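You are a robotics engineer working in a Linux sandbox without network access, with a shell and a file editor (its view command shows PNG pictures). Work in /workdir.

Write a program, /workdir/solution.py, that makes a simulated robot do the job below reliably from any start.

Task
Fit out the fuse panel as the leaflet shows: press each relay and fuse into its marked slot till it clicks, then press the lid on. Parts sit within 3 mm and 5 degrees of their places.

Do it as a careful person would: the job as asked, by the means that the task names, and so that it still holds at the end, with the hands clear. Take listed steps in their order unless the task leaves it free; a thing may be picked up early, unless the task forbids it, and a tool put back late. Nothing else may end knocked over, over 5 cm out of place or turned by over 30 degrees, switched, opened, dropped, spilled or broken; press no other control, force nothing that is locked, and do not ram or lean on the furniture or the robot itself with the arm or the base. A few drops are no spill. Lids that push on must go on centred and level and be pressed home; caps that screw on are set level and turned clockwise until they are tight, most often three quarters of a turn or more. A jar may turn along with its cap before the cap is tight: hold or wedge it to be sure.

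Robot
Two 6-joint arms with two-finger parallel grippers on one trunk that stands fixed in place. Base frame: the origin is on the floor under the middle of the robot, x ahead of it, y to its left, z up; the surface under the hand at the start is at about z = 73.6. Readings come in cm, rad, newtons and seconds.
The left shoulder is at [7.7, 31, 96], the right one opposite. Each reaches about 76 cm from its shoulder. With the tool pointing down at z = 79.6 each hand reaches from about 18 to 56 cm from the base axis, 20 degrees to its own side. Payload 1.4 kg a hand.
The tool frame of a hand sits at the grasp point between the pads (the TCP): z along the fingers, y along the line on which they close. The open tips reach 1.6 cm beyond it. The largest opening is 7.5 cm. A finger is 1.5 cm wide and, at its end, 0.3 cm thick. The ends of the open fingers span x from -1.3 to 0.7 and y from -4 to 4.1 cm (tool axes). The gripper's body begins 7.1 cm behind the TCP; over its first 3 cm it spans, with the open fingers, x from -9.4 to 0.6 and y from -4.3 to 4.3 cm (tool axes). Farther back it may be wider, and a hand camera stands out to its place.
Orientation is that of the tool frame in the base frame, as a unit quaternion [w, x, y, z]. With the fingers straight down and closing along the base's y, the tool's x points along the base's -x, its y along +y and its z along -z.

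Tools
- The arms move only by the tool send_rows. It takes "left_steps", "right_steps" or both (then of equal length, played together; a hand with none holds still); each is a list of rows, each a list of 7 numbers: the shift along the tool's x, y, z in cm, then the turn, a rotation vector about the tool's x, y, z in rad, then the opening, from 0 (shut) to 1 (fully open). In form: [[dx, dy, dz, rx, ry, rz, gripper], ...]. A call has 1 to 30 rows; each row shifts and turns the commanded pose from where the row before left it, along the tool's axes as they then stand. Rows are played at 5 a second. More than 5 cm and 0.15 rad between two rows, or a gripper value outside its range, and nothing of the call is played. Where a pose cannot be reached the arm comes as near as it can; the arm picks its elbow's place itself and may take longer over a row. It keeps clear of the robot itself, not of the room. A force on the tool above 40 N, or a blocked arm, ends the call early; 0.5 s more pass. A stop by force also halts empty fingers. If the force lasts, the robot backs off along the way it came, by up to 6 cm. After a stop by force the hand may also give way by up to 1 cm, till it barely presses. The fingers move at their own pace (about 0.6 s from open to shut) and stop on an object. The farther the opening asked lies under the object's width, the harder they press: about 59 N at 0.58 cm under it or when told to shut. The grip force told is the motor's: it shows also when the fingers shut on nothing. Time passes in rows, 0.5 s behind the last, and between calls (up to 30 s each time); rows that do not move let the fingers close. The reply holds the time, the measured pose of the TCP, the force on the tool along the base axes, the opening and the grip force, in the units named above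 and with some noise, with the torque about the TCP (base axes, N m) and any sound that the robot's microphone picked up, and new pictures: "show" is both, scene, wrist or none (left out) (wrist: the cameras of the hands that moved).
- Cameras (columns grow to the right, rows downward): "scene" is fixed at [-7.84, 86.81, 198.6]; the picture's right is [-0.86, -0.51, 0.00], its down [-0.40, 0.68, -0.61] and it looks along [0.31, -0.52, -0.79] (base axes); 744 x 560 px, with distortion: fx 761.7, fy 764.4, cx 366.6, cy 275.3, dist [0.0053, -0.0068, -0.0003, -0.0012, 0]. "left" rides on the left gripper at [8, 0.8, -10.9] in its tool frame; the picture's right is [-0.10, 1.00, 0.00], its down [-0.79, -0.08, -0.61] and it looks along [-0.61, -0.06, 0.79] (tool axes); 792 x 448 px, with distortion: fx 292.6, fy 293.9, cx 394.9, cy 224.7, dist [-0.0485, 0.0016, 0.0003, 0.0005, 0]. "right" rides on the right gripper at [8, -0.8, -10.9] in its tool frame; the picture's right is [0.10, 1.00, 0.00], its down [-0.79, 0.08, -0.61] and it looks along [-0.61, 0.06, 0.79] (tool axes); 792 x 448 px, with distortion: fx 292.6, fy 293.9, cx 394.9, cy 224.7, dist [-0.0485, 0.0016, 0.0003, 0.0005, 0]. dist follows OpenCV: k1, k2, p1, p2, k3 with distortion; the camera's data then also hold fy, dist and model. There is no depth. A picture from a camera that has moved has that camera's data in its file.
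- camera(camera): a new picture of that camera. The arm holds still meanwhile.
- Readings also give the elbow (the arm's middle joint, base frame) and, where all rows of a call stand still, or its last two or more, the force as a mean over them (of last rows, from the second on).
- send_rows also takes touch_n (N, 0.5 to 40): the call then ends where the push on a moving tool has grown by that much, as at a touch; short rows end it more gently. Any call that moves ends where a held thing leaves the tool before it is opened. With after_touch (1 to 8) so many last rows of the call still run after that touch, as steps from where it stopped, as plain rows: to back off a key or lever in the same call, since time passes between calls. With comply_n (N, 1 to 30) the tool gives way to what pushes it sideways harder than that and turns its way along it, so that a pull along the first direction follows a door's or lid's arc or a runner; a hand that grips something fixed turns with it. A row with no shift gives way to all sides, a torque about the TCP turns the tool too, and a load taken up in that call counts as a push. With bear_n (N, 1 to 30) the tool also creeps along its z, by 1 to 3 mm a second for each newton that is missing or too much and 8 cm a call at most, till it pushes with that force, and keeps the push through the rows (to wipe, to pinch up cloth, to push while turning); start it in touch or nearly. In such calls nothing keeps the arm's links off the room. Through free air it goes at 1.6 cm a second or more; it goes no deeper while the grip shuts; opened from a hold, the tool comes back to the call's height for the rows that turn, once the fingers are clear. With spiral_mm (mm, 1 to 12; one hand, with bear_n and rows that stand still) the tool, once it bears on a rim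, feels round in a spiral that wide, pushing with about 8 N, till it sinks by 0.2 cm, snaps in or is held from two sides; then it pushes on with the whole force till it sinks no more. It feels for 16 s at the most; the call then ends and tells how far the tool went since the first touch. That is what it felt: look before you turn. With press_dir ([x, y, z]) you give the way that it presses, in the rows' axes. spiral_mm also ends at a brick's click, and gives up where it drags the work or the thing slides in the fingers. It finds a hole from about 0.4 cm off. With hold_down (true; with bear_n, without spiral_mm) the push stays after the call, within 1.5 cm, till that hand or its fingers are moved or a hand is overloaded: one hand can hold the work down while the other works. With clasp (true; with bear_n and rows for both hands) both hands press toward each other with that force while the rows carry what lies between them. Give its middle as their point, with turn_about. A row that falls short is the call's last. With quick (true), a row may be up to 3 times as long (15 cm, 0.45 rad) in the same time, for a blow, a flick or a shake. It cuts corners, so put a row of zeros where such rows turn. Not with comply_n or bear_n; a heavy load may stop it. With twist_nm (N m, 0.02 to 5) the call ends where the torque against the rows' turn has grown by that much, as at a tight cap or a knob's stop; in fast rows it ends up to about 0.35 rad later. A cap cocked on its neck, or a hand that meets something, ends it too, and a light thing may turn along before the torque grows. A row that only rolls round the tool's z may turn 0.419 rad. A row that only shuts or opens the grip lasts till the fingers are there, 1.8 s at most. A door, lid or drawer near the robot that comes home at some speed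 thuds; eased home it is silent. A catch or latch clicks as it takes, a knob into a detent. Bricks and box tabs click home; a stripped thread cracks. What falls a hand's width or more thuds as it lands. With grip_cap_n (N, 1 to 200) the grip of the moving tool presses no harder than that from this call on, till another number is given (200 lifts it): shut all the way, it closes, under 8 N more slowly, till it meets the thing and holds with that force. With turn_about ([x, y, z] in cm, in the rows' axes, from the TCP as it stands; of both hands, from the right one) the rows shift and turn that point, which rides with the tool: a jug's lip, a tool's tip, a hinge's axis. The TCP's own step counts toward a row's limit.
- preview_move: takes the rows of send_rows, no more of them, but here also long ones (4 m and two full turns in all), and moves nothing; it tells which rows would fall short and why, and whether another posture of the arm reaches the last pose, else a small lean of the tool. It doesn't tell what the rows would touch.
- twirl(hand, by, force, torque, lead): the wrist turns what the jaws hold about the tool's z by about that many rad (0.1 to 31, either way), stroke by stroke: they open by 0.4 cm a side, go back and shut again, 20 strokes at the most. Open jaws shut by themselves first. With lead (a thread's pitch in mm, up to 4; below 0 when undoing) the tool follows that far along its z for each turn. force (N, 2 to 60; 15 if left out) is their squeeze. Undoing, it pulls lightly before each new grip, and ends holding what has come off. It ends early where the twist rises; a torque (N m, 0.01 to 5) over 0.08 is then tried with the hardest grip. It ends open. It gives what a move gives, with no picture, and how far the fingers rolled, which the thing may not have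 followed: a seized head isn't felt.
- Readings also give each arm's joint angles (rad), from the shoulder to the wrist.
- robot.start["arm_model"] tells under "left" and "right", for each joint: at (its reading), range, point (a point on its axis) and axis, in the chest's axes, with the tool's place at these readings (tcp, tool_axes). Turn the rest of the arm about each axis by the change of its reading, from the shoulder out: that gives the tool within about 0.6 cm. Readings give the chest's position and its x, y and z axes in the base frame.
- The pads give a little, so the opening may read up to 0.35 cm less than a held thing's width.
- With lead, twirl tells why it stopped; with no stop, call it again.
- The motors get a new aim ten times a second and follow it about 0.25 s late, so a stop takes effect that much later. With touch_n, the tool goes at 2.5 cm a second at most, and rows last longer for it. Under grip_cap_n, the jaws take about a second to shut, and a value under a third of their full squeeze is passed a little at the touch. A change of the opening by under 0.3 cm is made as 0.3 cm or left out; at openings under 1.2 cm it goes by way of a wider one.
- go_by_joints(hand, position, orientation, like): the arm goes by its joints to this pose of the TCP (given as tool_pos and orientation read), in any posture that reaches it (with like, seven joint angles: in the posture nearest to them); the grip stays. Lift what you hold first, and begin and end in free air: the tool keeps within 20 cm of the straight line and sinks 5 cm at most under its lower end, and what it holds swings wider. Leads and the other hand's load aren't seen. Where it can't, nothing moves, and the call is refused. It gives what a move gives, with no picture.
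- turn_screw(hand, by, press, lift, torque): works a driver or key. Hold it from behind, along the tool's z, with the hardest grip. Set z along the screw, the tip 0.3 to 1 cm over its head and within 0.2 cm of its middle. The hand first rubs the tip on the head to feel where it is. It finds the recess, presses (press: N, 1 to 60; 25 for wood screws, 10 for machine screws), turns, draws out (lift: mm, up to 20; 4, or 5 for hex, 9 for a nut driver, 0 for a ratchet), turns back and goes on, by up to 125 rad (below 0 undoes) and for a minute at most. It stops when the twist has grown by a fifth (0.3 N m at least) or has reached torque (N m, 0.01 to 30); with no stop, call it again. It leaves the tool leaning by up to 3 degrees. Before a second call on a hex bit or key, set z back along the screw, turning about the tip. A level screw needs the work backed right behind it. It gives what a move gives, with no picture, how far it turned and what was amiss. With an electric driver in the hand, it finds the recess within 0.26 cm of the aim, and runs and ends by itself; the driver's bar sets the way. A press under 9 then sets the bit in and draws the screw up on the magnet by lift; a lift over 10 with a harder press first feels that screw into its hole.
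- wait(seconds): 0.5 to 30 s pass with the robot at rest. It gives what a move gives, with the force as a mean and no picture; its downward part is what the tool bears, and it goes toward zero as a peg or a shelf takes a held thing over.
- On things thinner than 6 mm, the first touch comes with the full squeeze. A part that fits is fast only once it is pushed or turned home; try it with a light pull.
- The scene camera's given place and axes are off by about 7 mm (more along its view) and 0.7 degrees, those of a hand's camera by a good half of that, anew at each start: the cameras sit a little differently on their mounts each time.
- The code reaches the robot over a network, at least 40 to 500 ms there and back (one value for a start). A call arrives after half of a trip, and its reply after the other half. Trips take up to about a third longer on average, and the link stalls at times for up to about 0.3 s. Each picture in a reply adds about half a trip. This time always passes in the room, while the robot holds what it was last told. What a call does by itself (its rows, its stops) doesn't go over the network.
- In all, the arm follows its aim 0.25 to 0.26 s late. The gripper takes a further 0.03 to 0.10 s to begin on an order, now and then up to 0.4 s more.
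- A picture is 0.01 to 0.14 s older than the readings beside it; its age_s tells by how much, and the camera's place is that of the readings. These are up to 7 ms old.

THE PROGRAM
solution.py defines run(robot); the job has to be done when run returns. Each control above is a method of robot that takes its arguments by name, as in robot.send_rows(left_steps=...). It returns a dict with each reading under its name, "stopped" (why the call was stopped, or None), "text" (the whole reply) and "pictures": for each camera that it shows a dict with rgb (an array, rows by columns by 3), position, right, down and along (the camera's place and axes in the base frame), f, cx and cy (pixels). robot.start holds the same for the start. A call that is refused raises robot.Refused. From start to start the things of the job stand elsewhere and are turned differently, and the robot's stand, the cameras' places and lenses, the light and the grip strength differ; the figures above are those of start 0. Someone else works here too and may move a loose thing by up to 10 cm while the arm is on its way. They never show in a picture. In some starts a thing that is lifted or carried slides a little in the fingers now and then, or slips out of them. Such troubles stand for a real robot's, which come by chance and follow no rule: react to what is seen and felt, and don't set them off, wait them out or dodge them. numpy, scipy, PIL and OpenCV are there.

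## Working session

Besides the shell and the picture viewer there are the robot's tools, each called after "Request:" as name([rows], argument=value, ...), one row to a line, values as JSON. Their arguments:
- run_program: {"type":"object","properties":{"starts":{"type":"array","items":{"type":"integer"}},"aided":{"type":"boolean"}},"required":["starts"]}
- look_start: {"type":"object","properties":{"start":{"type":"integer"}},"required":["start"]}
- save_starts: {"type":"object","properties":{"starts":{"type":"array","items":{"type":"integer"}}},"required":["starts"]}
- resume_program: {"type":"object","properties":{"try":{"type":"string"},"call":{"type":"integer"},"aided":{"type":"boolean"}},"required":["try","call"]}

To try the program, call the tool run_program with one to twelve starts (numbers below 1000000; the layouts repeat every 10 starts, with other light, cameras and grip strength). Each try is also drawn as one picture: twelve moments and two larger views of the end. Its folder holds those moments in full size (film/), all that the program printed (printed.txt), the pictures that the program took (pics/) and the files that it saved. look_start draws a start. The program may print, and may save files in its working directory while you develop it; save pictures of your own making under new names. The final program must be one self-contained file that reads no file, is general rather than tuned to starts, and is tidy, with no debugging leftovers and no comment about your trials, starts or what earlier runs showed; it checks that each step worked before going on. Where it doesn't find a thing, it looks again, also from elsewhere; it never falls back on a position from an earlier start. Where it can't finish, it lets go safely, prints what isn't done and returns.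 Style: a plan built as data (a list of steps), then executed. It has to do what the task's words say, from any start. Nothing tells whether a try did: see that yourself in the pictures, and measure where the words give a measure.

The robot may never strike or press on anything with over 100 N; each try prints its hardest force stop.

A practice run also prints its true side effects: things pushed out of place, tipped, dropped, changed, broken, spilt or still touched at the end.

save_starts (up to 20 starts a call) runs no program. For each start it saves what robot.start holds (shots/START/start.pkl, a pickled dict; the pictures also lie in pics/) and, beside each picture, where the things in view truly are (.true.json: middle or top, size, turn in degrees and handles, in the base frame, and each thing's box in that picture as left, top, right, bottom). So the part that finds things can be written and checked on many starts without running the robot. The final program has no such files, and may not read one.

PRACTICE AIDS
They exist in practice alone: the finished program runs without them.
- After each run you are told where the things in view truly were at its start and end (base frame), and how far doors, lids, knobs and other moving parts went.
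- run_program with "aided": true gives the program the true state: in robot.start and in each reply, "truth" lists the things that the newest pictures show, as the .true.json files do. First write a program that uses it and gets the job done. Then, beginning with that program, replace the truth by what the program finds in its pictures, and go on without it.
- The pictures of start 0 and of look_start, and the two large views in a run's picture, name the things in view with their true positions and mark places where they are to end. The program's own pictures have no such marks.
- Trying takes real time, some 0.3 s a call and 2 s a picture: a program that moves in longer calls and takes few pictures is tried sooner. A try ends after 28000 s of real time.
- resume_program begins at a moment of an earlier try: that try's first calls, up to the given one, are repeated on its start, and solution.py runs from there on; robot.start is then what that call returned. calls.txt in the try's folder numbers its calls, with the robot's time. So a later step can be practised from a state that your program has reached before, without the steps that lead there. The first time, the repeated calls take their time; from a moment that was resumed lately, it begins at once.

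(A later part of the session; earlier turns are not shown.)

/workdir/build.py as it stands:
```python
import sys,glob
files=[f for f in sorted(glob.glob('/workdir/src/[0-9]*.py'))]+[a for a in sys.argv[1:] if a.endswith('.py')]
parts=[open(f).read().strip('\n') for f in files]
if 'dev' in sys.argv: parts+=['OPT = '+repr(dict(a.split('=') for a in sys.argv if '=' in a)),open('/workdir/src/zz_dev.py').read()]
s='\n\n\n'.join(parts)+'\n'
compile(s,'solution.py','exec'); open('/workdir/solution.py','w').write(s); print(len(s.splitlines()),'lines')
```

```bash
cd /workdir && cat src/80_moving.py src/86_planning.py src/90_handling.py
```

```text
# ---------------------------------------------------------------- moving about

BENCH_UNDER_CHEST = 22.0


class Mover:
    """Takes the hands from place to place, clear of everything known."""

    def __init__(self, robot):
        self.robot = robot
        chest = frame(np.transpose(robot.start["chest axes"]), robot.start["chest position"])
        self.arms = [Arm(robot, name, chest) for name in ("left", "right")]
        self.random = np.random.default_rng(0)
        hands = [apply(arm.pose, CORNERS * 12) for arm in self.arms]
        self.bench = Bench(chest[2, 3] - BENCH_UNDER_CHEST, chest, hands)
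        self.parking = {arm: self.drawn_in(arm, arm.joints[0]) for arm in self.arms}

    def drawn_in(self, arm, swing):
        place = arm.kin.base * [1, 1, 0] + 19 * heading(swing) + (self.bench.level + 28) * UP
        return arm.kin.solve(frame(tool_axes(swing, 0.0), place))

    def choose_parking(self):
        """An idle arm waits as far out to its side as there is room."""
        obstacles = self.bench.without()
        for arm, swing in product(self.arms, np.arange(-0.3, 1.2, 0.15)):
            posture = self.drawn_in(arm, swing * np.sign(arm.kin.base[1]))
            centres, radii = arm.balls(posture, FULL_OPENING)
            if (obstacles.distance(centres) - radii).min() > 2:
                self.parking[arm] = posture

    def partner(self, arm):
        return self.arms[arm is self.arms[0]]

    def partner_balls(self, arm, parked=True):
        other = self.partner(arm)
        posture = self.parking[other] if parked else other.posture
        centres, radii = other.balls(posture, other.opening)
        hand = apply(other.kin.forward(posture), [[0, 0, -2], [-4.4, 0, -8], [7, 0, -11.5]])
        return np.vstack([hand, centres[radii > 3.5]]), np.append([6, 7.5, 4], radii[radii > 3.5]) + 2

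    def park(self, arm):
        if np.abs(arm.posture - self.parking[arm]).max() > 0.1:
            self.travel(arm, self.parking[arm], alone=False)

    def route(self, arm, goal, obstacles):
        """Postures that lead to the goal: up, across by way of a free posture, and down."""
        kin, start = arm.kin, arm.posture
        other = self.partner_balls(arm, parked=False)
        ends = kin.forward(np.array([start, goal]))
        lifted = kin.solve(raised(ends[:, None], np.array([0, 3, 6, 10, 15, 22])))
        first, last = np.repeat(lifted[0], 6, axis=0), np.tile(lifted[1], (6, 1))
        best = (np.inf, np.inf, None)
        for spread in (0, 0.15, 0.15, 0.3, 0.3, 0.3, 0.3, 0.5, 0.5, 0.5, 0.5, 0.5, 0.7, 0.7, 0.7, 0.7):
            middle = (first + last) / 2 + spread * self.random.normal(size=first.shape)
            inner = [kin.within(posture, 0.12) for posture in (first, middle, last)]
            corners = np.array(np.broadcast_arrays(start, *inner, goal))
            way = np.vstack([np.linspace(a, b, n) for a, b, n in zip(corners, corners[1:], (6, 16, 16, 6))])
            tool = kin.forward(way)
            centres, radii = arm.balls(way, arm.width)
            room = np.minimum(obstacles.clearance(arm, way, max(arm.width, arm.opening), other),
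                              (centres[..., 2] - radii).min(axis=-1) - self.bench.level)
            cost = np.abs(np.diff(corners, axis=0) * [1.5, 1.5, 1, 1, 1, 0.7]).max(axis=-1).sum(axis=0)
            if arm.load:
                load = apply(tool @ arm.hold, arm.load.shape.points)
                gaps = [obstacles.distance(load), obstacles.trunk_distance(load), load[..., 2] - self.bench.level]
                room = np.minimum(room, np.min(gaps, axis=(0, -1)))
                cost += 8 * (not arm.load.small) * (1 - (tool @ arm.hold)[..., 2, 2].min(axis=0))
                cost += 3 * (look_up(self.bench.inland, tool[..., :3, 3]) < 6).mean(axis=0)
            moved = [length(centres - centres[end]).min(axis=-1) for end in (0, -1)]
            wanted = np.minimum(np.minimum(room[0] + 0.25 * moved[0], room[-1] + 0.25 * moved[1]) - 0.2, 2.5)
            lack = np.maximum(wanted - room, 0).max(axis=0)
            cost += 4 * lack + 20 * np.maximum(np.minimum(wanted, 0.8) - room, 0).max(axis=0)
            choice = cost.argmin()
            if cost[choice] < best[0]:
                best = cost[choice], lack[choice], corners[1:, choice]
            if best[1] < 0.3:
                break
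        if best[1] > 2:
            raise Setback(f"the {arm.name} arm has no free way")
        return best[2]

    def travel(self, arm, goal, beside=None, alone=True, **options):
        if alone:
            self.park(self.partner(arm))
        postures = self.route(arm, goal, self.bench.without(arm.load, beside))
        arm.follow(arm.reading_at(postures), **options)
# ---------------------------------------------------------------- planning

FINGER_ROOM = 1.4
SLOT_ROOM = 0.9
TIP_CORNERS = np.array([[0.7, 0, 1.6], [-0.8, 0, 1.6]])
HALF_TURNS = level_pose(np.array([0, np.pi]))


def grasps(shape):
    """The tool poses, in the thing's frame, by which it may be held."""
    pitches = np.radians([12, 24, 34, 42, 48, 53, 57, 61, 68, 78, 90, 102, 115, 124, 130, 137])
    pitches = [*-pitches[:3], 0, *pitches[:9]] if shape is LID else [*-pitches, 0, *pitches]
    yaw, pitch = grid(np.arange(0, 4, 2 if shape is FUSE else 1) * np.pi / 2, pitches).T
    axes = tool_axes(yaw, pitch)
    if shape is FUSE:
        tips = heading(yaw) * (np.sign(pitch) * (0.4 - 0.75 * np.abs(np.cos(pitch))))[:, None]
        return frame(axes, tips - axes @ TIP_CORNERS.mean(axis=0))
    return frame(axes, shape.grip[0] - axes[..., 2] * [1, 1, 1.4 if shape is LID else 1])


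def grip_width(shape, grasp=frame()):
    return 2 * shape.grip[1] @ np.abs(grasp[:3, 1])


@dataclass
class Move:
    """The arm takes the thing by that tool pose in its frame, and brings it to the goal pose."""

    cost: float
    action: str = ""
    thing: Thing = None
    arm: Arm = None
    grasp: np.ndarray = None
    goal: np.ndarray = None


class Planner(Finder):
    """Chooses how to take a thing, and where to put it down on its way."""

    def __init__(self, robot):
        super().__init__(robot)
        self.failed = {arm: [] for arm in self.arms}

    def effort(self, tools, obstacles, opening, hover):
        """How awkward the tool poses are for each arm (last axis); infinite where they cannot be taken."""
        costs = np.full((len(tools), 2), np.inf)
        for side, arm in enumerate(self.arms):
            postures = arm.kin.solve(raised(tools[:, None], np.array([0, hover])))
            margins, other = arm.kin.margin(postures).min(axis=1), self.partner_balls(arm)
            reached = np.flatnonzero(margins > 0.016)
            for first in range(0, len(reached), 500):
                some = reached[first:first + 500]
                centres, radii = arm.balls(postures[some, 0], opening)
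                above = (centres[..., 2] - radii - 0.5 * (radii > 1.5)).min(axis=1) > self.bench.level - 0.1
                room = obstacles.clearance(arm, postures[some], opening, other).min(axis=1)
                cost = 0.08 / margins[some] + 0.3 / np.maximum(room + 0.25, 0.01) + 6 * np.maximum(tools[some, 2, 2] + 0.6, 0)
                cost += sum(2 * np.exp(-length(postures[some, 0] - bad) ** 2 / 0.05) for bad in self.failed[arm])
                costs[some, side] = np.where(above & (room > -0.1), cost, np.inf)
        return costs

    def grasp_effort(self, shape, poses, obstacles, room=FINGER_ROOM):
        """The effort for each pose of the thing, each grasp and each arm."""
        holds = grasps(shape)
        up = poses[:, None, 2:3, :3] @ holds[:, :3, :3]
        pose, grasp = np.nonzero((np.abs(up[..., 0, 1]) < 0.1) & (up[..., 0, 2] < -0.4) & (up[..., 0, 0] < 0.7))
        costs = np.full((len(poses), len(holds), 2), np.inf, np.float32)
        costs[pose, grasp] = self.effort(poses[pose] @ holds[grasp], obstacles, grip_width(shape) + room, shape.hover)
        return costs

    def stops(self, shape, obstacles, count=22):
        """Poses in which a thing can be put down with room to spare, spread over the reach of the arms."""
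        radius = length(shape.points).max()
        spots = grid(np.arange(-10, 70, 2), np.arange(-90, 90, 2), [self.bench.level])
        reach = np.min([length((spots - arm.kin.base)[:, :2]) for arm in self.arms], axis=0)
        free = np.minimum(obstacles.flat[..., 0], self.bench.inland - 4 * (shape is not LID))
        room = look_up(free, spots) - min(radius, 8)
        spots, room = (values[(room > 2) & (reach < 51 + radius)] for values in (spots, room))
        chosen, apart = [], np.full(len(spots), 99.0)
        for _ in range(min(count, len(spots))):
            chosen.append(np.argmax(apart * np.minimum(room, 6)))
            apart = np.minimum(apart, length(spots - spots[chosen[-1]]))
        spot, turn, rest = grid(range(len(chosen)), range(16), range(len(shape.rests))).astype(int).T
        poses = level_pose((turn + spot / count) * np.pi / 8, spots[chosen][spot]) @ shape.rests[rest]
        return poses[look_up(free, apply(poses, shape.points)).min(axis=-1) > 1.5]

    def may_be_tilted(self, thing, obstacles):
        points = apply(thing.pose, thing.shape.points)
        return look_up(obstacles.flat, points)[:, 0].min() < 0.3 or points[:, 2].min() > self.bench.level + 0.5

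    def outlook(self, thing, seat, obstacles, regrasps=True):
        """The goals for the held thing, the two seats first, and the effort to go by each goal, grasp and arm."""
        shape, seats = thing.shape, seat @ HALF_TURNS
        fitting = 2 * self.grasp_effort(shape, seats, obstacles, 0.3)
        if not regrasps:
            return seats, fitting
        stops, to_go = self.stops(shape, obstacles), fitting.min(axis=0)
        handling = self.grasp_effort(shape, stops, obstacles)
        detour = 1.5 + 0.004 * (length(stops[:, :3, 3] - thing.place) + length((stops - seat)[:, :3, 3]))
        for _ in range(4):
            by_stop = handling + ((handling + to_go).min(axis=(1, 2)) + detour)[:, None, None]
            to_go = np.minimum(to_go, by_stop.min(axis=0, initial=np.inf))
        return np.concatenate([seats, stops]), np.concatenate([fitting, by_stop])

    def plan_carry(self, thing, seat, direct=True):
        """The first move on the easiest way to the seat, over any number of regrasps."""
        obstacles = self.bench.without(thing)
        taking = self.grasp_effort(thing.shape, thing.pose[None], obstacles)[0]
        if np.isinf(taking.min()):
            return Move(np.inf)
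        tilted = self.may_be_tilted(thing, obstacles)
        for regrasps in (False, True):
            goals, efforts = self.outlook(thing, seat, obstacles, regrasps)
            totals = taking + efforts + 3 * (tilted & (goals[:, 2, :3] @ thing.pose[2, :3] < 0.9))[:, None, None]
            totals[:2] += 9 * tilted if direct else np.inf
            if totals.min() < 2.5:
                break
        goal, grasp, side = np.unravel_index(totals.argmin(), totals.shape)
        return Move(totals.min(), "fit" if goal < 2 else "carry", thing, self.arms[side], grasps(thing.shape)[grasp], goals[goal])

    def plan_put_down(self, arm):
        """Where the held thing is best put: back in its place, or else near it."""
        thing, obstacles = arm.load, self.bench.without(arm.load)
        stops = np.concatenate([thing.pose[None], self.stops(thing.shape, obstacles)])
        costs = self.effort(stops @ inverse(arm.hold), obstacles, arm.width + FINGER_ROOM, 3)[:, self.arms.index(arm)]
        costs[0] += 9 * self.may_be_tilted(thing, obstacles)
        costs += 0.02 * length(difference(thing.pose, stops) * [1, 1, 1, 10, 10, 10])
        return Move(costs.min(), "put_down", thing, arm, inverse(arm.hold), stops[costs.argmin()])

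    def plan_push(self, thing):
        """How a thing that stands in its seat is best taken, from as nearly above as can be, to be pushed home."""
        holds = grasps(thing.shape)
        costs = self.grasp_effort(thing.shape, thing.pose[None], self.bench.without(thing), SLOT_ROOM)[0]
        costs = costs + 3 * (1 + holds[:, 2, 2:3])
        grasp, side = np.unravel_index(costs.argmin(), costs.shape)
        return Move(costs.min(), "push", thing, self.arms[side], holds[grasp], thing.pose)

    def way_home(self, thing, obstacles):
        """A chart of how far the thing has to be dragged, round the others, to be within easy reach."""
        points = MAP_ORIGIN + 2 * CELL * np.stack(np.meshgrid(*(np.arange(size // 2) for size in MAP_SIZE)), axis=-1)
        reach = np.min([length(points - arm.kin.base[:2]) for arm in self.arms], axis=0)
        room, inland = obstacles.flat[::2, ::2, 0], self.bench.inland[::2, ::2]
        toll = (0.5 + 1.5 * (room < 2) + 6 * (room < 1.2) + 9 * (inland == 0) + np.clip(reach - 66, 0, 9) / 6).astype(np.float32)
        way = np.where((reach < 50) & (room > 4) & (inland > 12), 0, 999).astype(np.float32)
        for step in range(120):
            kernel = cv2.getStructuringElement(cv2.MORPH_CROSS if step % 2 else cv2.MORPH_RECT, (3, 3))
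            way = np.minimum(way, cv2.erode(way, kernel) + toll * (1 if step % 2 else 1.4))
        return cv2.resize(way, MAP_SIZE)

    def touches(self, thing, arm):
        """Tool poses in which the fingertips rest on the thing's top, and that place."""
        inset = np.maximum(thing.shape.half - 2.5, 0)
        top = apply(thing.pose, np.clip(apply(inverse(thing.pose), arm.kin.base), -inset, inset))
        top[2] = apply(thing.pose, thing.shape.corners[0])[:, 2].max()
        yaws = np.arange(0, 2 * np.pi, 0.13)
        yaw, lean, roll = np.vstack([grid(yaws, np.arange(-0.55, 0.7, 0.1), [0]),
                                     grid(yaws, np.arange(0.5, 1.15, 0.1), [-1.2, 1.2])]).T
        axes = tool_axes(yaw, lean) @ rot(np.outer(roll, UP))
        tips = np.swapaxes(axes @ TIP_CORNERS.T, 1, 2)
        lowest = np.average(tips, axis=1, weights=np.broadcast_to(np.exp(-10 * tips[..., 2:]), tips.shape))
        outward = unit((top - arm.kin.base) * [1, 1, 0])
        return frame(axes, top - lowest + 0.3 * np.abs(axes[:, 2, 1:2]) * UP + 0.15 * outward), top

    def slides(self, thing, top, obstacles, to_go):
        """The free ways to slide the thing about a point of its top, as steps, and how much is left to do after each."""
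        turns = [0] if thing.shape is LID else [0, -0.45, 0.45, -0.9, 0.9]
        distance, direction, turn = grid([1, 2.5, 4.5, 7, 10, 14], np.arange(24) * np.pi / 12, turns).T
        shares = np.linspace(0, 1, 13)[:, None]
        slides = level_pose(shares * turn, top + (shares * distance)[..., None] * heading(direction)) @ frame(origin=-top)
        room = look_up(np.minimum(obstacles.flat[..., 0], self.bench.inland), apply(slides @ thing.pose, thing.shape.points))
        crowding = np.maximum(0.5 - room, 0).sum(axis=-1)
        free = crowding.max(axis=0) <= crowding[0] + 0.5
        slides, ends, way = slides[:, free], slides[-1, free] @ thing.pose, self.way_home(thing, obstacles)
        gain = look_up(way, thing.place) - look_up(way, ends[:, :3, 3])
        after = (2 * self.grasp_effort(thing.shape, ends, obstacles) + 0.3 * to_go).min(axis=(1, 2))
        after = np.minimum(after, np.where(gain > 1, 9, np.inf))
        return slides, after - 0.1 * np.minimum(gain, 30) + (0.03 * distance + np.abs(turn))[free]

    def plan_drag(self, thing, seat):
        """The fingertips bear on the thing behind its middle, so that it does not tip, and slide it nearer."""
        obstacles, best = self.bench.without(thing), Move(np.inf)
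        to_go = self.outlook(thing, seat, obstacles)[1].min(axis=0)
        for side, arm in enumerate(self.arms):
            tools, top = self.touches(thing, arm)
            tools = tools[np.isfinite(self.effort(raised(tools, 0.4), self.bench.without(), 0.9, 3)[:, side])]
            if not len(tools) or np.isinf(to_go.min()):
                continue
            slides, after = self.slides(thing, top, obstacles, to_go - to_go.min())
            pulls = unit(apply(slides[-1], top) - top)
            behind = 0.5 * pulls * np.minimum(1 / np.abs(pulls @ thing.pose[:3, :3] / thing.shape.half).max(axis=1, keepdims=True), 1.6)
            behind *= 1.35 if thing.shape is RELAY else 1
            starting = self.effort(tools, obstacles, 0.9, 3)[:, side] + np.abs(tools[:, 2, 1]) + self.random.uniform(0, 1, len(tools))
            for tool in tools[np.argsort(starting)[:25]]:
                usable = np.flatnonzero(np.isfinite(after) & ((slides[-1, :, 0, 1] == 0) | (abs(tool[2, 1]) < 0.1)))
                usable = usable[np.argsort(after[usable])[:60]]
                ways = slides[::6, usable] @ shifted(tool, -behind[usable])
                efforts = self.effort(ways.reshape(-1, 4, 4), obstacles, 0.9, 3)[:, side].reshape(3, -1)
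                costs = 5 + to_go.min() + abs(tool[2, 1]) + after[usable] + 2 * efforts.mean(axis=0)
                if costs.min(initial=np.inf) < best.cost:
                    choice = costs.argmin()
                    best = Move(costs[choice], "drag", thing, arm, inverse(thing.pose) @ ways[0, choice], slides[-1, usable[choice]] @ thing.pose)
        return best
# ---------------------------------------------------------------- handling

DRAG_SLIP = 0.055


class Handler(Planner):
    """Picks things up, puts them down and drags them."""

    def hover(self, arm, pose, height):
        """Goes to that height over the tool pose, and gives the view from there."""
        self.travel(arm, arm.kin.solve(raised(pose, height)), still=1, show="wrist")
        view = arm.look()
        arm.anchor()
        if length(difference(raised(pose, height), arm.pose)[:3]) > 2.5:
            raise Setback(f"something holds the {arm.name} arm back")
        return view

    def approach(self, move, opening, height):
        move.arm.opening = opening
        self.confirm(move.thing, self.hover(move.arm, move.thing.pose @ move.grasp, height))

    def settle(self, arm, pose, tolerance, tries=3):
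        """Corrects the tool's place till it is within the tolerance along each of its axes."""
        for _ in range(tries):
            if np.all(np.abs(difference(pose, arm.pose)[:3]) < tolerance):
                break
            arm.slide(pose, 0.3)

    def rise(self, arm, height=5.0):
        poses = raised(arm.pose, np.linspace(height, 1, 5))
        goal = poses[np.argmax(arm.kin.margin(arm.kin.solve(poses)) > 0.01)]
        arm.slide(goal)
        if length(difference(goal, arm.pose)[:3]) > 1.5:
            arm.anchor()

    def grip(self, move, room):
        """Shuts the fingers on the thing and notes how it sits between them. Close looks help only from above."""
        arm, thing, shape = move.arm, move.thing, move.thing.shape
        from_above = (thing.pose @ move.grasp)[2, 0] > -0.5
        self.approach(move, grip_width(shape) + room, shape.hover)
        arm.slide(raised(thing.pose @ move.grasp, 1.4), still=1, show="wrist" if from_above else "none")
        if from_above:
            self.refine(thing, arm.look(), 0.45)
        self.settle(arm, thing.pose @ move.grasp, [0.17, 0.25, 0.2])
        off, thing.lost = difference(thing.pose @ move.grasp, arm.pose), True
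        if length(off[:3]) > 0.6:
            raise Setback(f"something keeps the fingers from the {thing.kind}")
        arm.set_opening(0, show="wrist")
        if not -0.4 < arm.width - grip_width(shape, move.grasp) < 0.08:
            thing.seated = False
            raise Setback(f"the fingers missed the {thing.kind}")
        view, hold = arm.look(), inverse(nudge(move.grasp, off * [1, 0, 1, 0, 1, 0]))
        if from_above and self.hidden(thing, view) == 0 and shape is not LID:
            pose, _ = snap(view, shape.grip, view.tool @ hold, level_spread(thing.pose, 0.15, 0.01), 0.3, held=True)
            hold = inverse(view.tool) @ pose
        arm.load, arm.hold, arm.imprint, thing.lost = thing, hold, Imprint(view, shape, hold), False
        return view

    def pick(self, move):
        view = self.grip(move, FINGER_ROOM)
        self.rise(move.arm, move.thing.shape.hover)
        if self.hidden(move.thing, view):
            move.arm.imprint = Imprint(move.arm.look(), move.thing.shape, move.arm.hold)

    def bring(self, arm, pose, height):
        """Carries the held thing to over that pose. Gives the view from there, and whether the thing has slid."""
        view = self.hover(arm, pose @ inverse(arm.hold), height)
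        if abs(arm.width - arm.imprint.width) > 0.4:
            raise Setback(f"the {arm.load.kind} has slipped")
        slide = arm.imprint.slide(view)
        if slide is not None:
            arm.hold = slide @ arm.hold
            arm.imprint = Imprint(view, arm.load.shape, arm.hold)
        return view, slide is not None

    def let_go(self, arm, room=FINGER_ROOM):
        arm.load = None
        arm.set_opening(arm.width + room)
        self.rise(arm)

    def put_down(self, move):
        arm, thing, pose = move.arm, move.thing, move.goal
        self.bring(arm, pose, thing.shape.hover - 2)
        tool = pose @ inverse(arm.hold)
        arm.slide(raised(tool, 0.4))
        arm.ramp((arm.pushing(tool, -1.5 * UP, arm.hold[:3, 3]), 4))
        thing.pose = shifted(pose, ((arm.pose @ arm.hold)[:3, 3] - pose[:3, 3]) * [1, 1, 0])
        self.let_go(arm)

    def carry(self, move):
        self.pick(move)
        self.put_down(move)

    def drag(self, move):
        """Goes slowly, as joints that trail their commands would lift the tips."""
        arm, thing = move.arm, move.thing
        self.approach(move, 1.2 if abs((thing.pose @ move.grasp)[2, 1]) < 0.1 else 0.0, 3)
        step, shares = difference(thing.pose, move.goal), np.linspace(0, 1, 41)
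        turns = np.abs(np.diff(arm.kin.solve(nudge(thing.pose, np.outer(shares, step)) @ move.grasp), axis=0)).max(axis=1)
        rows = np.append(0, np.cumsum(np.maximum(turns / 0.018, length(step[:3]) / 20)))
        shares = np.interp([0, 0, 0.3, *np.arange(1, rows[-1] + 1)], rows, shares)
        tools, bearing = nudge(thing.pose, np.outer(shares, step)) @ move.grasp, 8 if thing.shape is LID else 4
        self.settle(arm, raised(tools[0], 0.4), 0.2)
        arm.ramp((arm.pushing(tools[0], -0.7 * bearing * UP), 4))
        arm.stroke(tools, bearing * (0.3 * unit(move.goal[:3, 3] - thing.place) - UP))
        arm.ramp((arm.pushing(arm.pose_under(-bearing * UP), -2 * UP), 2))
        thing.pose = shifted(move.goal, (arm.pose - tools[-1] - DRAG_SLIP * (move.goal - thing.pose))[:3, 3] * [1, 1, 0])
        self.rise(arm, 3.5)
        thing.lost = thing.shape is LID
        if not thing.lost:
            arm.set_opening(FULL_OPENING - 2, show="wrist")
            self.confirm(thing, arm.look())
```

```bash
cd /workdir && cat src/94_fitting.py src/99_run.py src/zz_dev.py; cat t4.py synth.py
```

```text
# ---------------------------------------------------------------- fitting

BEATS = np.arange(25)
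ZIGZAG = np.transpose([0.36 * np.sin(BEATS * np.pi / 12), 0.24 * np.sin(BEATS * np.pi / 3) * np.minimum(1, (25 - BEATS) / 6)])
STIR = np.sqrt(np.sin(np.pi * BEATS / 24.001))[:, None] * heading(1.05 * BEATS)[:, :2]
# Each push: its force, how far the part is rocked, and how high above its seat the part may be after it.
PUSHES = [(8, 0, 1.05), (13, 0, 0.95), (18, 0, 0.85), (23, 0, 0.8), (22, 0.06, 0.8), (22, -0.06, 0.8)]


class Fitter(Handler):
    """Presses parts into their slots and the lid onto the panel."""

    def seen_seat(self, arm, view, seat):
        """The seat as the hand's own camera places it."""
        clear = view.clear.copy()
        boxes = [apply(thing.pose, thing.shape.corners[0] * 1.1) for thing in self.bench.things if thing.seated]
        for box in (*boxes, *apply(view.tool @ arm.hold, arm.load.shape.corners + 0.1 * CORNERS)):
            fill_hull(clear, view.project(box), 0)
        local, share, information = self.marks.align(view, inverse(view.pose) @ self.panel.pose, clear)
        prior = np.diag(np.array([0.3, 0.3, 0.2, 0.005, 0.005, 0.005]) ** -2)
        off = np.linalg.solve(information + prior, information @ difference(self.panel.pose, view.pose @ local))
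        if share < 0.5 or length(off[:3]) > 1.2:
            return seat
        return nudge(self.panel.pose, off) @ inverse(self.panel.pose) @ seat

    def rub(self, arm, seat, shifts):
        """Slides the held thing about on the mouth of its seat. Gives the seat as it lies if the thing has caught in it."""
        point = apply(arm.hold, arm.load.shape.points[:, 2].min() * UP)
        mouth = raised(seat, SEAT_DEPTH) @ inverse(arm.hold)
        self.settle(arm, raised(mouth, 0.4), [0.2, 0.1, 0.2], 2)
        arm.stroke(shifted(mouth, shifts @ seat[:3, :2].T), -2.5 * UP, point)
        return shifted(seat, (apply(arm.pose_under(-2.5 * UP, point), point) - apply(mouth, point)) * [1, 1, 0])

    def bear_down(self, arm, seat, force):
        """Pushes the held thing toward the seat; gives how far it still is above it."""
        point = arm.hold[:3, 3]
        arm.ramp((arm.pushing(raised(seat, 0.6 * (force > 6)) @ inverse(arm.hold), -force * UP, point), 3))
        return apply(arm.pose_under(-force * UP, point), point)[2] - seat[2, 3]

    def press(self, arm, seat, strength=1.0):
        """Pushes harder and harder, as long as the held thing sinks, till it clicks. Tells whether it has gone in."""
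        lid, entered = arm.load.shape is LID, False
        with suppress(Setback):
            for force, tilt, highest in PUSHES:
                place = nudge(seat, np.append([0, 0, 0], (0 if lid else tilt) * arm.hold[1, :3]))
                height = self.bear_down(arm, place, strength * force)
                entered = force > 10 and -0.9 < height < (0.4 if lid else 0.8)
                if arm.clicked or not -0.9 < height < (0.7 if lid else highest):
                    break
        height = self.bear_down(arm, place, 4)
        if arm.clicked or entered and height < 1:
            self.bear_down(arm, place, 0.5)
            return True
        return False

    def leave_seated(self, arm, seat):
        thing = arm.load
        thing.pose, thing.seated = raised(seat, 0 if arm.clicked else 0.4), True
        try:
            self.let_go(arm, 0.6)
        finally:
            thing.clicked = arm.clicked

    def doubt(self, arm):
        """A thing that twice would not go in may be the wrong way round: a relay by a quarter turn."""
        thing = arm.load
        thing.doubts += 1
        if thing.doubts > 1 and thing.shape is RELAY:
            thing.pose, arm.hold = thing.pose @ level_pose(np.pi / 2), arm.hold @ level_pose(np.pi / 2)
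        thing.lost = thing.doubts % 2 == 1

    def fit(self, move):
        """A thing that has slid in the fingers would sit askew, so it is put down to be taken afresh."""
        arm, lid = move.arm, move.thing.shape is LID
        self.pick(move)
        view, has_slid = self.bring(arm, move.goal, move.thing.shape.hover)
        if has_slid:
            return self.put_down(self.plan_put_down(arm))
        seat = move.goal if lid else self.seen_seat(arm, view, move.goal)
        patterns = (0.5 * STIR, 0.8 * STIR, 1.1 * STIR) if lid else (ZIGZAG, 0.35 * STIR, -1.5 * ZIGZAG)
        arm.clicked = entered = False
        try:
            entered = any(self.press(arm, self.rub(arm, seat, shifts)) for shifts in patterns)
        finally:
            if entered or arm.clicked:
                self.leave_seated(arm, move.goal)
        if not entered:
            self.doubt(arm)
            raise Setback(f"the {move.thing.kind} does not go in")

    def push(self, move):
        """Takes a thing that has gone in without a click afresh, and presses harder."""
        arm, thing = move.arm, move.thing
        thing.vouched, arm.clicked = True, False
        self.grip(move, SLOT_ROOM)
        thing.doubts += 1
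        seat = raised(move.goal, -0.4)
        try:
            self.press(arm, shifted(seat, (arm.pose @ arm.hold - seat)[:3, 3] * [1, 1, 0]), 1.4)
        finally:
            self.leave_seated(arm, seat)
        if not thing.clicked:
            raise Setback(f"the {thing.kind} does not click")
# ---------------------------------------------------------------- the job

ATTEMPTS = 20


class Worker(Fitter):
    """Does the steps of the job, planning anew after each move and each setback."""

    def __init__(self, robot):
        super().__init__(robot)
        self.upset = False

    def loose(self, kind=None):
        return [thing for thing in self.bench.things if thing.shape in (FUSE, RELAY, LID)
                and not thing.seated and kind in (None, thing.kind)]

    def recover(self):
        """Gets the hands empty and off the work."""
        for arm in self.arms:
            thing = arm.load
            if arm.adrift:
                arm.anchor()
            if thing and arm.width < 0.5:
                thing.pose = shifted(thing.pose, (arm.pose[:3, 3] - thing.place) * [1, 1, 0])
                thing.lost, arm.load = True, None
            if arm.load:
                self.rise(arm)
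                self.make(self.plan_put_down(arm))
            elif arm.pose[2, 3] < self.bench.level + 11:
                self.let_go(arm, FINGER_ROOM * (arm.opening < arm.width - 0.3))
        self.upset = any(arm.adrift for arm in self.arms)

    def persist(self, next_move):
        """Makes move after move, till there is no next one."""
        reason, self.failed = "it is out of sight or reach", {arm: [] for arm in self.arms}
        for _ in range(ATTEMPTS):
            try:
                if self.upset:
                    self.recover()
                move = next_move()
                if move is None:
                    return
                if np.isinf(move.cost):
                    break
                self.make(move)
            except Setback as setback:
                self.upset, reason = True, setback
        raise Setback(reason)

    def make(self, move):
        """Makes the move. The posture in which it fails is shunned from then on."""
        start = move.thing.pose
        try:
            getattr(self, move.action)(move)
        except Setback:
            self.failed[move.arm].append(move.arm.kin.solve((move.goal if move.arm.load else start) @ move.grasp))
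            raise

    def find_lost(self):
        for thing in self.loose():
            if thing.lost:
                self.search(thing)

    def seat(self, row, column):
        return self.panel.pose @ frame(origin=slot_centre(row, column) + (FUSE if row else RELAY).half * UP)

    def plan_move(self, things, seat, direct=True):
        """The easiest move that brings one of the things nearer to the seat. Dragging is a last resort."""
        moves = [self.plan_carry(thing, seat, direct) for thing in things]
        if all(move.cost > 9 for move in moves):
            moves += [self.plan_drag(thing, seat) for thing in things]
        return min(moves, key=lambda move: move.cost, default=Move(np.inf))

    def gather(self):
        """Brings in the parts that could not be grasped where they lie once the panel is full, as far as it can."""
        full = Thing("parts", Shape(((0, 0, 1), (6, 10.5, 1.6))), self.panel.pose)

        def next_move():
            self.find_lost()
            self.bench.things.append(full)
            awkward = [thing for thing in self.loose() if thing.shape is not LID
                       and np.isinf(self.grasp_effort(thing.shape, thing.pose[None], self.bench.without(thing)).min())]
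            self.bench.things.remove(full)
            awkward.sort(key=lambda thing: min(length(thing.place - arm.kin.base) for arm in self.arms))
            moves = (self.plan_move([thing], self.seat(thing.shape is FUSE, 2), direct=False) for thing in awkward)
            return next((move for move in moves if np.isfinite(move.cost)), None)

        with suppress(Setback):
            self.persist(next_move)

    def install(self, kind, seat):
        def next_move():
            for thing in self.bench.things:
                if thing.seated and thing.kind == kind and length(thing.place - seat[:3, 3]) < PITCH / 2:
                    return None if thing.clicked else self.plan_push(thing) if thing.doubts < 5 else Move(np.inf)
            self.find_lost()
            if not self.loose(kind):
                self.search(Thing(kind, shape_of(kind), self.panel.pose))
            return self.plan_move(self.loose(kind), seat)

        self.persist(next_move)

    def fill_slot(self, row, column):
        self.install(LEAFLET[row][column], self.seat(row, column))

    def close_lid(self):
        self.install("lid", raised(self.panel.pose, LID.half[2] - SEAT_DEPTH))

    def withdraw(self):
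        for arm in self.arms:
            self.persist(lambda: self.park(arm))


@dataclass(frozen=True)
class Step:
    """A step is begun only when all steps of the earlier stages are done, unless it is always due."""

    stage: int
    title: str
    action: callable
    arguments: tuple = ()
    always: bool = False


PLAN = [
    Step(0, "find the panel", Worker.find_panel),
    Step(1, "look over the bench", Worker.survey),
    Step(2, "learn the arms' errors", Worker.learn_errors),
    Step(3, "find the parts", Worker.take_stock),
    Step(4, "bring the parts within reach", Worker.gather),
    *(Step(5, f"fit {LEAFLET[row][column]} into slot {column + 1} of row {row + 1}", Worker.fill_slot, (row, column))
      for row, column in np.ndindex(3, 5)),
    Step(6, "press the lid on", Worker.close_lid),
    Step(7, "take the hands away", Worker.withdraw, always=True),
]


def execute(worker, plan):
    """Does the steps stage by stage; one that fails gets a second go at the end of its stage. Gives what is left, and why."""
    undone = dict.fromkeys(plan, "an earlier step is not done")
    for step in sorted(2 * plan, key=lambda step: step.stage):
        if step in undone and (step.always or all(other.stage >= step.stage for other in undone)):
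            try:
                step.action(worker, *step.arguments)
                del undone[step]
            except Setback as setback:
                undone[step] = setback
    return undone


def run(robot):
    for step, reason in execute(Worker(robot), PLAN).items():
        print(f"Not done: {step.title} ({reason}).")
# ---- DEV
cv2.setNumThreads(1)
import pickle, time, traceback, functools, os, glob, io
np.set_printoptions(precision=2, suppress=True, linewidth=220)
LOGF = open('log.txt', 'w')
CALLS = []; VIEWS = []; MOVES = []; W = None; TRUTH = {}; QUIET = []; SETBACKS = []
DEG = np.array([1, 1, 1, 57.3, 57.3, 57.3])
def log(*a): print(f'[{len(CALLS)} {CALLS[-1][1].get("clock", 0) if CALLS else 0:.0f}s]', *a, file=LOGF, flush=True)
class Spy:
    def __init__(s, robot): s.r = robot; s.start = robot.start; s.Refused = robot.Refused
    def send_rows(s, **kw): return s.note(kw, s.r.send_rows(**kw))
    def go_by_joints(s, **kw): return s.note(kw, s.r.go_by_joints(**kw))
    def note(s, kw, r):
        CALLS.append((kw, {k: v for k, v in r.items() if k not in ('pictures', 'text')}))
        extra = [l for l in r['text'].split('\n') if not l.startswith(('left_', 'right_', 'chest', 'clock', 'left joints', 'right joints', 'stops so far'))]
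        if r['stopped'] or extra: log('  !!', r['stopped'], extra)
        if os.path.exists('/workdir/STOP') or r['clock'] > s.start['clock'] + float(OPT.get('cap', 2400)) or len(SETBACKS) > int(OPT.get('setbacks', 20)): raise KeyboardInterrupt
        return r
    def __getattr__(s, n): return getattr(s.r, n)
def hook(cls, name, pre=False):
    def deco(f):
        old = globals()[name] if cls is None else getattr(cls, name)
        def safe(*a, **k):
            try: f(*a, **k)
            except Exception: log('hook', traceback.format_exc())
        @functools.wraps(old)
        def new(*a, **k):
            if pre: safe(*a, **k)
            r = old(*a, **k)
            if not pre: safe(r, *a, **k)
            return r
        if cls is None: globals()[name] = new
        else: setattr(cls, name, new)
    return deco
after = hook
def before(cls, name): return hook(cls, name, True)
SHAPES = [PANEL, FUSE, RELAY, LID, *STANDS]
def lean_of(T): return round(np.degrees(np.arctan2(-T[2, 0], -T[2, 2])))
def true_near(p):
    T = [t for t in CALLS[-1][1].get('truth', []) if t['name'] in ('relay', 'maxi fuse', 'fuse panel lid')]
    t = min(T, key=lambda t: length(np.array(t['centre']) - p), default=None)
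    return t and (t['centre'], t['yaw'], t['tilt'])
@after(View, '__init__')
def _(r, v, picture, arm):
    v.call = len(CALLS)
    v.rec = dict(call=v.call, arm=arm.name, trail=v.trail, width=v.width, errors=arm.errors.copy(), load=arm.load and arm.load.kind, hold=arm.hold, snaps=[],
                 things=W and [(t.kind, SHAPES.index(t.shape), t.pose, t.seated) for t in W.bench.things])
    VIEWS.append(v.rec)
@after(None, 'snap')
def _(r, view, shape, guess, spread, reach=.45, held=False):
    if not W.views and not QUIET:
        view.rec['snaps'].append((next(i for i, s in enumerate(SHAPES) if any((b == shape).all() for b in s.boxes)), guess, spread, reach, held, *r))
        log('    snap', view.call, 'held' * held, difference(guess, r[0]) * DEG, f'{r[1]:.2f}')
@after(Arm, 'play')
def _(r, arm, commands, **k): MOVES.append((len(CALLS), arm.name, np.array(commands), arm.joints))
@after(Observer, 'take_in')
def _(r, s, *a):
    off = np.array([difference(s.panel.pose, v.pose @ v.sighting[0]) for v in s.views if v.sighting]) * DEG
    log('calib', [sum(v.arm is a and bool(v.sighting) for v in s.views) for a in s.arms], s.panel.place, np.degrees(rotvec(s.panel.pose)[2:]), 'rms', np.sqrt((off ** 2).mean(0)))
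@after(Finder, 'spot')
def _(r, s, t, *a, **k):
    QUIET.clear(); r.colour > .3 and log('  spot', t.kind, np.array([r.colour, r.overall, r.clarity]), r.pose[:3, 3], Thing('', t.shape, r.pose).rest)
@before(Finder, 'spot')
def _(*a): QUIET.append(1)
@before(Worker, 'make')
def _(s, m):
    if m.thing: log('MOVE', m.action, m.thing.kind, m.arm.name, f'{m.cost:.1f}', 'lean', lean_of(m.thing.pose @ m.grasp), lean_of(m.goal @ m.grasp), 'X' * int(abs(m.grasp[1, 1]) < .5), m.thing.place, m.goal[:3, 3], 'rest', m.thing.rest)
@after(Handler, 'settle')
def _(r, s, arm, pose, *a): log('    settled', difference(pose, arm.pose) * DEG)
@after(Handler, 'pick')
def _(r, s, m): log('  picked', m.arm.width, difference(inverse(m.grasp), m.arm.hold) * DEG)
@after(Fitter, 'seen_seat')
def _(r, s, arm, view, seat): log('  seat', difference(seat, r) * DEG)
@after(Fitter, 'rub')
def _(r, s, arm, seat, sh): log('  rub', difference(seat, r)[:2], true_near(seat[:3, 3]))
@after(Fitter, 'bear_down')
def _(r, s, arm, seat, force): log('  bear', force, f'{r:.2f}', difference(seat, arm.pose @ arm.hold) * DEG, arm.reply[arm.name + '_wrist_force'], true_near(seat[:3, 3]))
@after(Imprint, 'slide')
def _(r, s, view):
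    view.rec['imprint'] = s.pivot
    if r is not None: log('  SLID', apply(r, s.pivot) - s.pivot, np.degrees(rotvec(r))[1:2])
@after(Setback, '__init__')
def _(r, e, *a): log('SETBACK', *a); SETBACKS.append(a)
NAMED = dict(PANEL=PANEL, FUSE=FUSE, RELAY=RELAY, LID=LID, S0=STANDS[0], S1=STANDS[1], **{k: v for k, v in globals().items() if isinstance(v, type) and v.__module__ == Arm.__module__})
class Saver(pickle.Pickler):
    def persistent_id(s, o):
        if isinstance(o, Spy): return 'robot'
        if isinstance(o, PanelPrint): return 'marks'
        if isinstance(o, (type, Shape)): return next((k for k, v in NAMED.items() if v is o), None)
class Loader(pickle.Unpickler):
    def persistent_load(s, k): return PanelPrint(LEAFLET) if k == 'marks' else NAMED[k]
def dump(robot): pickle.dump(dict(start=robot.start, calls=CALLS, views=VIEWS, moves=MOVES), open('log.pkl', 'wb'))
def run(robot):
    global W
    t = time.time(); NAMED['robot'] = spy = Spy(robot); first = 0
    cache = f"/workdir/cache/{os.getcwd().split('start')[-1]}.pkl"
    try:
        if OPT.get('state') or (OPT.get('cache') and os.path.exists(cache)):
            first, W = Loader(open(OPT.get('state') or cache, 'rb')).load()
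            if not OPT.get('state'):
                for a in W.arms: a.joints = a.command = a.nominal.rest; a.take(robot.start); a.opening = FULL_OPENING
        else: W = Worker(spy)
        def wrap(i, step):
            def act(w, *a):
                if i >= 4: Saver(open(f'state{i}_{len(CALLS)}.pkl', 'wb')).dump((i, W)); dump(robot)
                log('STEP', i, step.title)
                try: getattr(W, step.action.__name__)(*a)
                except Setback as e: log('NOT DONE', step.title, e); raise
                if i == 3: Saver(open(cache, 'wb')).dump((4, W))
            return Step(step.stage, step.title, act, step.arguments, step.always)
        ex = 'experiment' in globals()
        plan = [wrap(i, s) for i, s in enumerate(PLAN) if i >= first and (i < 4 or not ex and i in eval(OPT.get('steps', 'range(99)')))]
        for step, reason in execute(W, plan).items(): print(f"Not done: {step.title} ({reason}).")
        if ex: experiment(W)
    except BaseException: log(traceback.format_exc()); print(traceback.format_exc()[-400:])
    log('END real', round(time.time() - t), 'cpu', round(time.process_time()), 'MB', __import__('resource').getrusage(0).ru_maxrss >> 10)
    dump(robot)
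"""t4.py [starts]: dry run of the planner from cached states"""
from dev import *
from multiprocessing import Pool
cv2.setNumThreads(1)
def lean(T): return round(np.degrees(np.arctan2(-T[2,0],-T[2,2])))
def f(S):
    o=state(f'cache/{S}.pkl'); t0=time.time(); out=[]; n=[0]
    lost=[t.kind for t in o.bench.things if t.lost]
    for t in o.bench.things: t.lost=False
    def make(m):
        s=f'{m.action[0]}{m.arm.name[0]}'; n[0]+=1
        if m.cost>(4 if m.action=='fit' else 7) or m.thing.shape is LID: s+=f'({lean(m.thing.pose@m.grasp)},{lean(m.goal@m.grasp)}|{m.cost:.0f})'
        if m.action=='drag': s+=f'[{min(length((m.thing.place-a.kin.base)[:2]) for a in o.arms):.0f} d{length(m.goal[:3,3]-m.thing.place):.0f} r{abs((m.goal@m.grasp)[2,1]):.1f}]'
        m.thing.pose=m.goal; m.thing.seated=m.thing.clicked=m.action=='fit'
        if len(s)>2: out.append(f'{k}:'+s)
    o.make=make; o.search=lambda t:None
    for k,s in list(enumerate(PLAN))[4:21]:
        try: s.action(o,*s.arguments)
        except Setback as e: out.append(f'{k}:FAIL')
    print(S,f'{time.time()-t0:.0f}s',len(o.bench.things),lost,n[0],'moves',' '.join(out),flush=True)
with Pool(2) as p: p.map(f,sys.argv[1:] or sorted((f[6:-4] for f in glob.glob('cache/*.pkl')),key=lambda s:(s[-1],s)),1)
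"""synthetic Worker states for saved shots, by moving a cached state of the same layout"""
from dev import *
REF={0:0,1:11,2:2,3:3,4:14,5:5,6:16,7:7,8:18,9:9}
def parts(n):
    T={}
    for f in glob.glob(f'/workdir/shots/{n}/pics/*.true.json'):
        for t in json.load(open(f))['things']:
            if t['name'] in('relay','maxi fuse','fuse panel lid'): T[(t['name'],*t['centre'])]=t
    P=np.array([true_pose(t)[0] for t in T.values()]); return P[:,0]+1j*P[:,1],min(t['foot_top_z'][0] for t in T.values())
def placement(n,W):
    p,level=parts(n); Q=np.array([t.place for t in W.bench.things[3:]]); c=Q[:,0]+1j*Q[:,1]; best=(9e9,)
    for i,j in product(range(len(c)),repeat=2):
        for k,l in ((0,-1),(1,-2),(3,-3)):
            if i!=j and abs(abs(c[i]-c[j])-abs(p[k]-p[l]))<.6:
                a=(p[k]-p[l])/(c[i]-c[j]); a/=abs(a); b=p[k]-a*c[i]; e=np.minimum(np.abs((a*c+b)[:,None]-p).min(0),2).mean()
                if e<best[0]: best=e,a,b
    e,a,b=best; assert e<.7,(n,e); return level_pose(np.angle(a),[b.real,b.imag,level-W.bench.level])
def synth(n):
    R=state(f'cache/{REF[n%10]}.pkl'); M=placement(n,R); W=Worker(shot(n)); b=W.bench
    b.things=R.bench.things; W.panel=R.panel; b.level=R.bench.level+M[2,3]
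    for t in b.things: t.pose=M@t.pose; t.lost=False
    rect=lambda x,y:fill_hull(blank_map(),cells(apply(W.panel.pose,grid(x,y,[0]))),1)>0
    b.top=rect([-40,48],[-64,64]); A=np.column_stack([M[:2,:2],cells(apply(M,[*MAP_ORIGIN,0]))])
    tall=(cv2.warpAffine((R.bench.fixed==TALL).astype(np.uint8),A,MAP_SIZE)>0)&rect([17,48],[-35,35]); b.bare=b.top&~tall
    room=fill_hull(blank_map(),np.vstack([np.argwhere(b.top)[:,::-1],cells(b.robot_outline)]),1)>0
    b.inland=distance_to((fill_hull(blank_map(),cells(apply(b.chest,CORNERS*PLATE_HALF)),1)>0)|~b.top)
    b.fixed=np.where(room,tall*TALL,WALL).astype(np.float32); W.choose_parking(); W.views=[]; return W
if __name__=='__main__':
    for L in range(10):
        R=state(f'cache/{REF[L]}.pkl'); C=[]
        for n in range(L,100,10):
            M=placement(n,R); P=M@R.panel.pose; v=np.array([*P[:2,3],np.degrees(rotvec(P)[2])])
            far=sorted(round(min(length(apply(M,t.place)[:2]-[6,y]) for y in(30,-30))) for t in R.bench.things if t.small)[-3:]
            for c in C:
                if length(c[0]-v)<3: c[1].append(n); break
            else: C.append((v,[n],far))
        print(' | '.join(f"{c[1][0]}x{len(c[1])} {c[0].round().astype(int)} {c[2]}" for c in C))
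```

```bash
cd /workdir && python3 build.py dev cache=1 setbacks=10 cap=900 "steps=[20,21]" && wc -l solution.py && cat src/60_bench.py
```

```text
2094 lines
2094 solution.py
# ---------------------------------------------------------------- the bench

CELL = 0.25
MAP_ORIGIN = np.array([-45.0, -115.0])
MAP_SIZE = (640, 920)
TALL, WALL = 32.0, 200.0
PLATE_CENTRE, PLATE_HALF = np.array([0, 0, -12.2]), np.array([17.7, 45.7, 2.4])


def disc(radius):
    return cv2.getStructuringElement(cv2.MORPH_ELLIPSE, (2 * round(radius / CELL) + 1,) * 2)


def opened(mask, radius):
    return cv2.morphologyEx(mask.astype(np.uint8), cv2.MORPH_OPEN, disc(radius)) > 0


def distance_to(mask):
    return np.minimum(cv2.distanceTransform((~mask).astype(np.uint8), cv2.DIST_L2, 5) * CELL, 99)


def cells(points):
    return (np.asarray(points)[..., :2] - MAP_ORIGIN) / CELL


def look_up(chart, points):
    index = np.clip(cells(points) + 0.5, 0, np.array(MAP_SIZE) - 1).astype(np.int32)
    return chart[index[..., 1], index[..., 0]]


def blank_map():
    return np.zeros(MAP_SIZE[::-1], np.float32)


class Bench:
    """What is known of the bench top: its level, where it is bare, and the things on it."""

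    def __init__(self, level, chest, hands):
        self.level, self.chest, self.things = level, chest, []
        self.robot_outline = np.vstack([apply(chest, CORNERS * (PLATE_HALF + 6)), *hands])
        self.top = self.bare = blank_map() > 0
        self.fixed = self.inland = blank_map()

    def from_above(self, view, image, height=0.0):
        to_world = np.array([[CELL, 0, MAP_ORIGIN[0]], [0, CELL, MAP_ORIGIN[1]], [0, 0, self.level + height], [0, 0, 1]])
        return view.from_above(image, to_world, MAP_SIZE)

    def sharpness(self, view, height=0.0):
        """How many of the view's pixels fall on each square cm at that height; none do behind large things."""
        x, y = (MAP_ORIGIN[i] + CELL * np.arange(MAP_SIZE[i], dtype=np.float32) - view.pose[i, 3] for i in (0, 1))
        above = view.pose[2, 3] - self.level - height
        density = view.lens[0, 0] ** 2 * above / (np.add.outer(y ** 2, x ** 2) + above ** 2) ** 1.5
        density, eye = np.clip(density, 0, 150).astype(np.float32), view.pose[:3, 3]
        for thing in self.things:
            rays = apply(thing.pose, thing.shape.corners[0, 1::2]) - eye
            if not thing.small and 1 < -rays[0, 2] < above:
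                fill_hull(density, cells(eye + [rays, rays * above / -rays[0, 2]]), 0)
        return density * self.from_above(view, cv2.erode(view.clear, np.ones((9, 9))), height)

    def chart(self, views):
        """Marks as bare what any view shows as bench, and as tall what no known thing explains."""
        votes = sum(self.from_above(view, cv2.erode(benchness(view.rgb), np.ones((2, 2)))) * self.sharpness(view) for view in views)
        count, labels, stats, _ = cv2.connectedComponentsWithStats(opened(votes > 4, 1).astype(np.uint8))
        if count < 2:
            raise Setback("the bench is not in sight")
        areas = stats[1:, cv2.CC_STAT_AREA]
        outline = np.argwhere(np.isin(labels, 1 + np.flatnonzero(areas > 0.15 * areas.max())))[:, ::-1]
        self.top = fill_hull(blank_map(), outline, 1) > 0
        self.bare = self.top & (votes > 4)
        room = fill_hull(blank_map(), np.vstack([outline, cells(self.robot_outline)]), 1) > 0
        plate = fill_hull(blank_map(), cells(apply(self.chest, CORNERS * PLATE_HALF)), 1) > 0
        self.inland = distance_to(plate | ~self.top)
        unknown = self.top & ~self.bare & (distance_to(plate) > 6) & (distance_to(self.heights(self.things) > 0) > 1.5)
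        self.fixed = np.where(room, np.where(opened(unknown, 2.5), TALL, 0), WALL).astype(np.float32)

    def overlay(self, views, kind, height):
        """How much each place at that height looks like the kind of thing, over all views."""
        total, weights = blank_map(), blank_map() + 20
        for view in views:
            weight = self.sharpness(view, height) ** 1.5
            total += weight * self.from_above(view, likeness(view, kind), height)
            weights += weight
        return total / weights

    def heights(self, things):
        boxes = [box for thing in things for box in apply(thing.pose, thing.shape.corners)]
        chart = blank_map()
        for box in sorted(boxes, key=lambda box: box[:, 2].max()):
            fill_hull(chart, cells(box), box[:, 2].max() - self.level)
        return chart

    def without(self, *things):
        return Obstacles(self, np.maximum(self.fixed, self.heights([t for t in self.things if t not in things])))


class Obstacles:
    """Tells how far points are from the things on the bench and from the robot's trunk."""

    STEPS = np.array([1.05, 1.9, 2.9, 4.1, 5.1, 7.1, 10, TALL, WALL], np.float32)

    def __init__(self, bench, heights):
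        self.bench = bench
        self.flat = np.stack([distance_to(heights > low) for low in (0, *self.STEPS[:-1])], axis=-1)

    def distance(self, points):
        flat = look_up(self.flat, points)
        above = (points[..., 2:] - self.bench.level).astype(np.float32) - self.STEPS
        return np.where(flat > 0, np.hypot(flat, np.maximum(above, 0)), np.maximum(above, -2)).min(axis=-1)

    def trunk_distance(self, points):
        local = apply(inverse(self.bench.chest), points)
        beyond = np.abs(local - PLATE_CENTRE) - PLATE_HALF
        plate = length(np.maximum(beyond, 0)) + np.minimum(beyond.max(axis=-1), 0)
        x, y, z = np.moveaxis(local, -1, 0)
        shoulders = np.sqrt((x - 6) ** 2 + (np.abs(y) - 30) ** 2 + (z - np.clip(z, -8, 1)) ** 2) - 7.4
        return np.minimum(np.minimum(plate, shoulders), np.hypot(x + 2, y) - 6)

    def clearance(self, arm, postures, opening, other=None):
        """The least room between the arm and anything but the bench top."""
        centres, radii = arm.balls(postures, opening)
        room = (self.distance(centres) - radii).min(axis=-1)
        trunk = self.trunk_distance(centres) - np.clip(radii + 0.4, 2, 3.9)
        trunk[..., -7:-4] = 9
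        room = np.minimum(room, trunk.min(axis=-1))
        if other is not None:
            big = radii > 1.55
            for centre, radius in zip(*other):
                room = np.minimum(room, (length(centres[..., big, :] - centre) - radii[big]).min(axis=-1) - radius)
        return room
```

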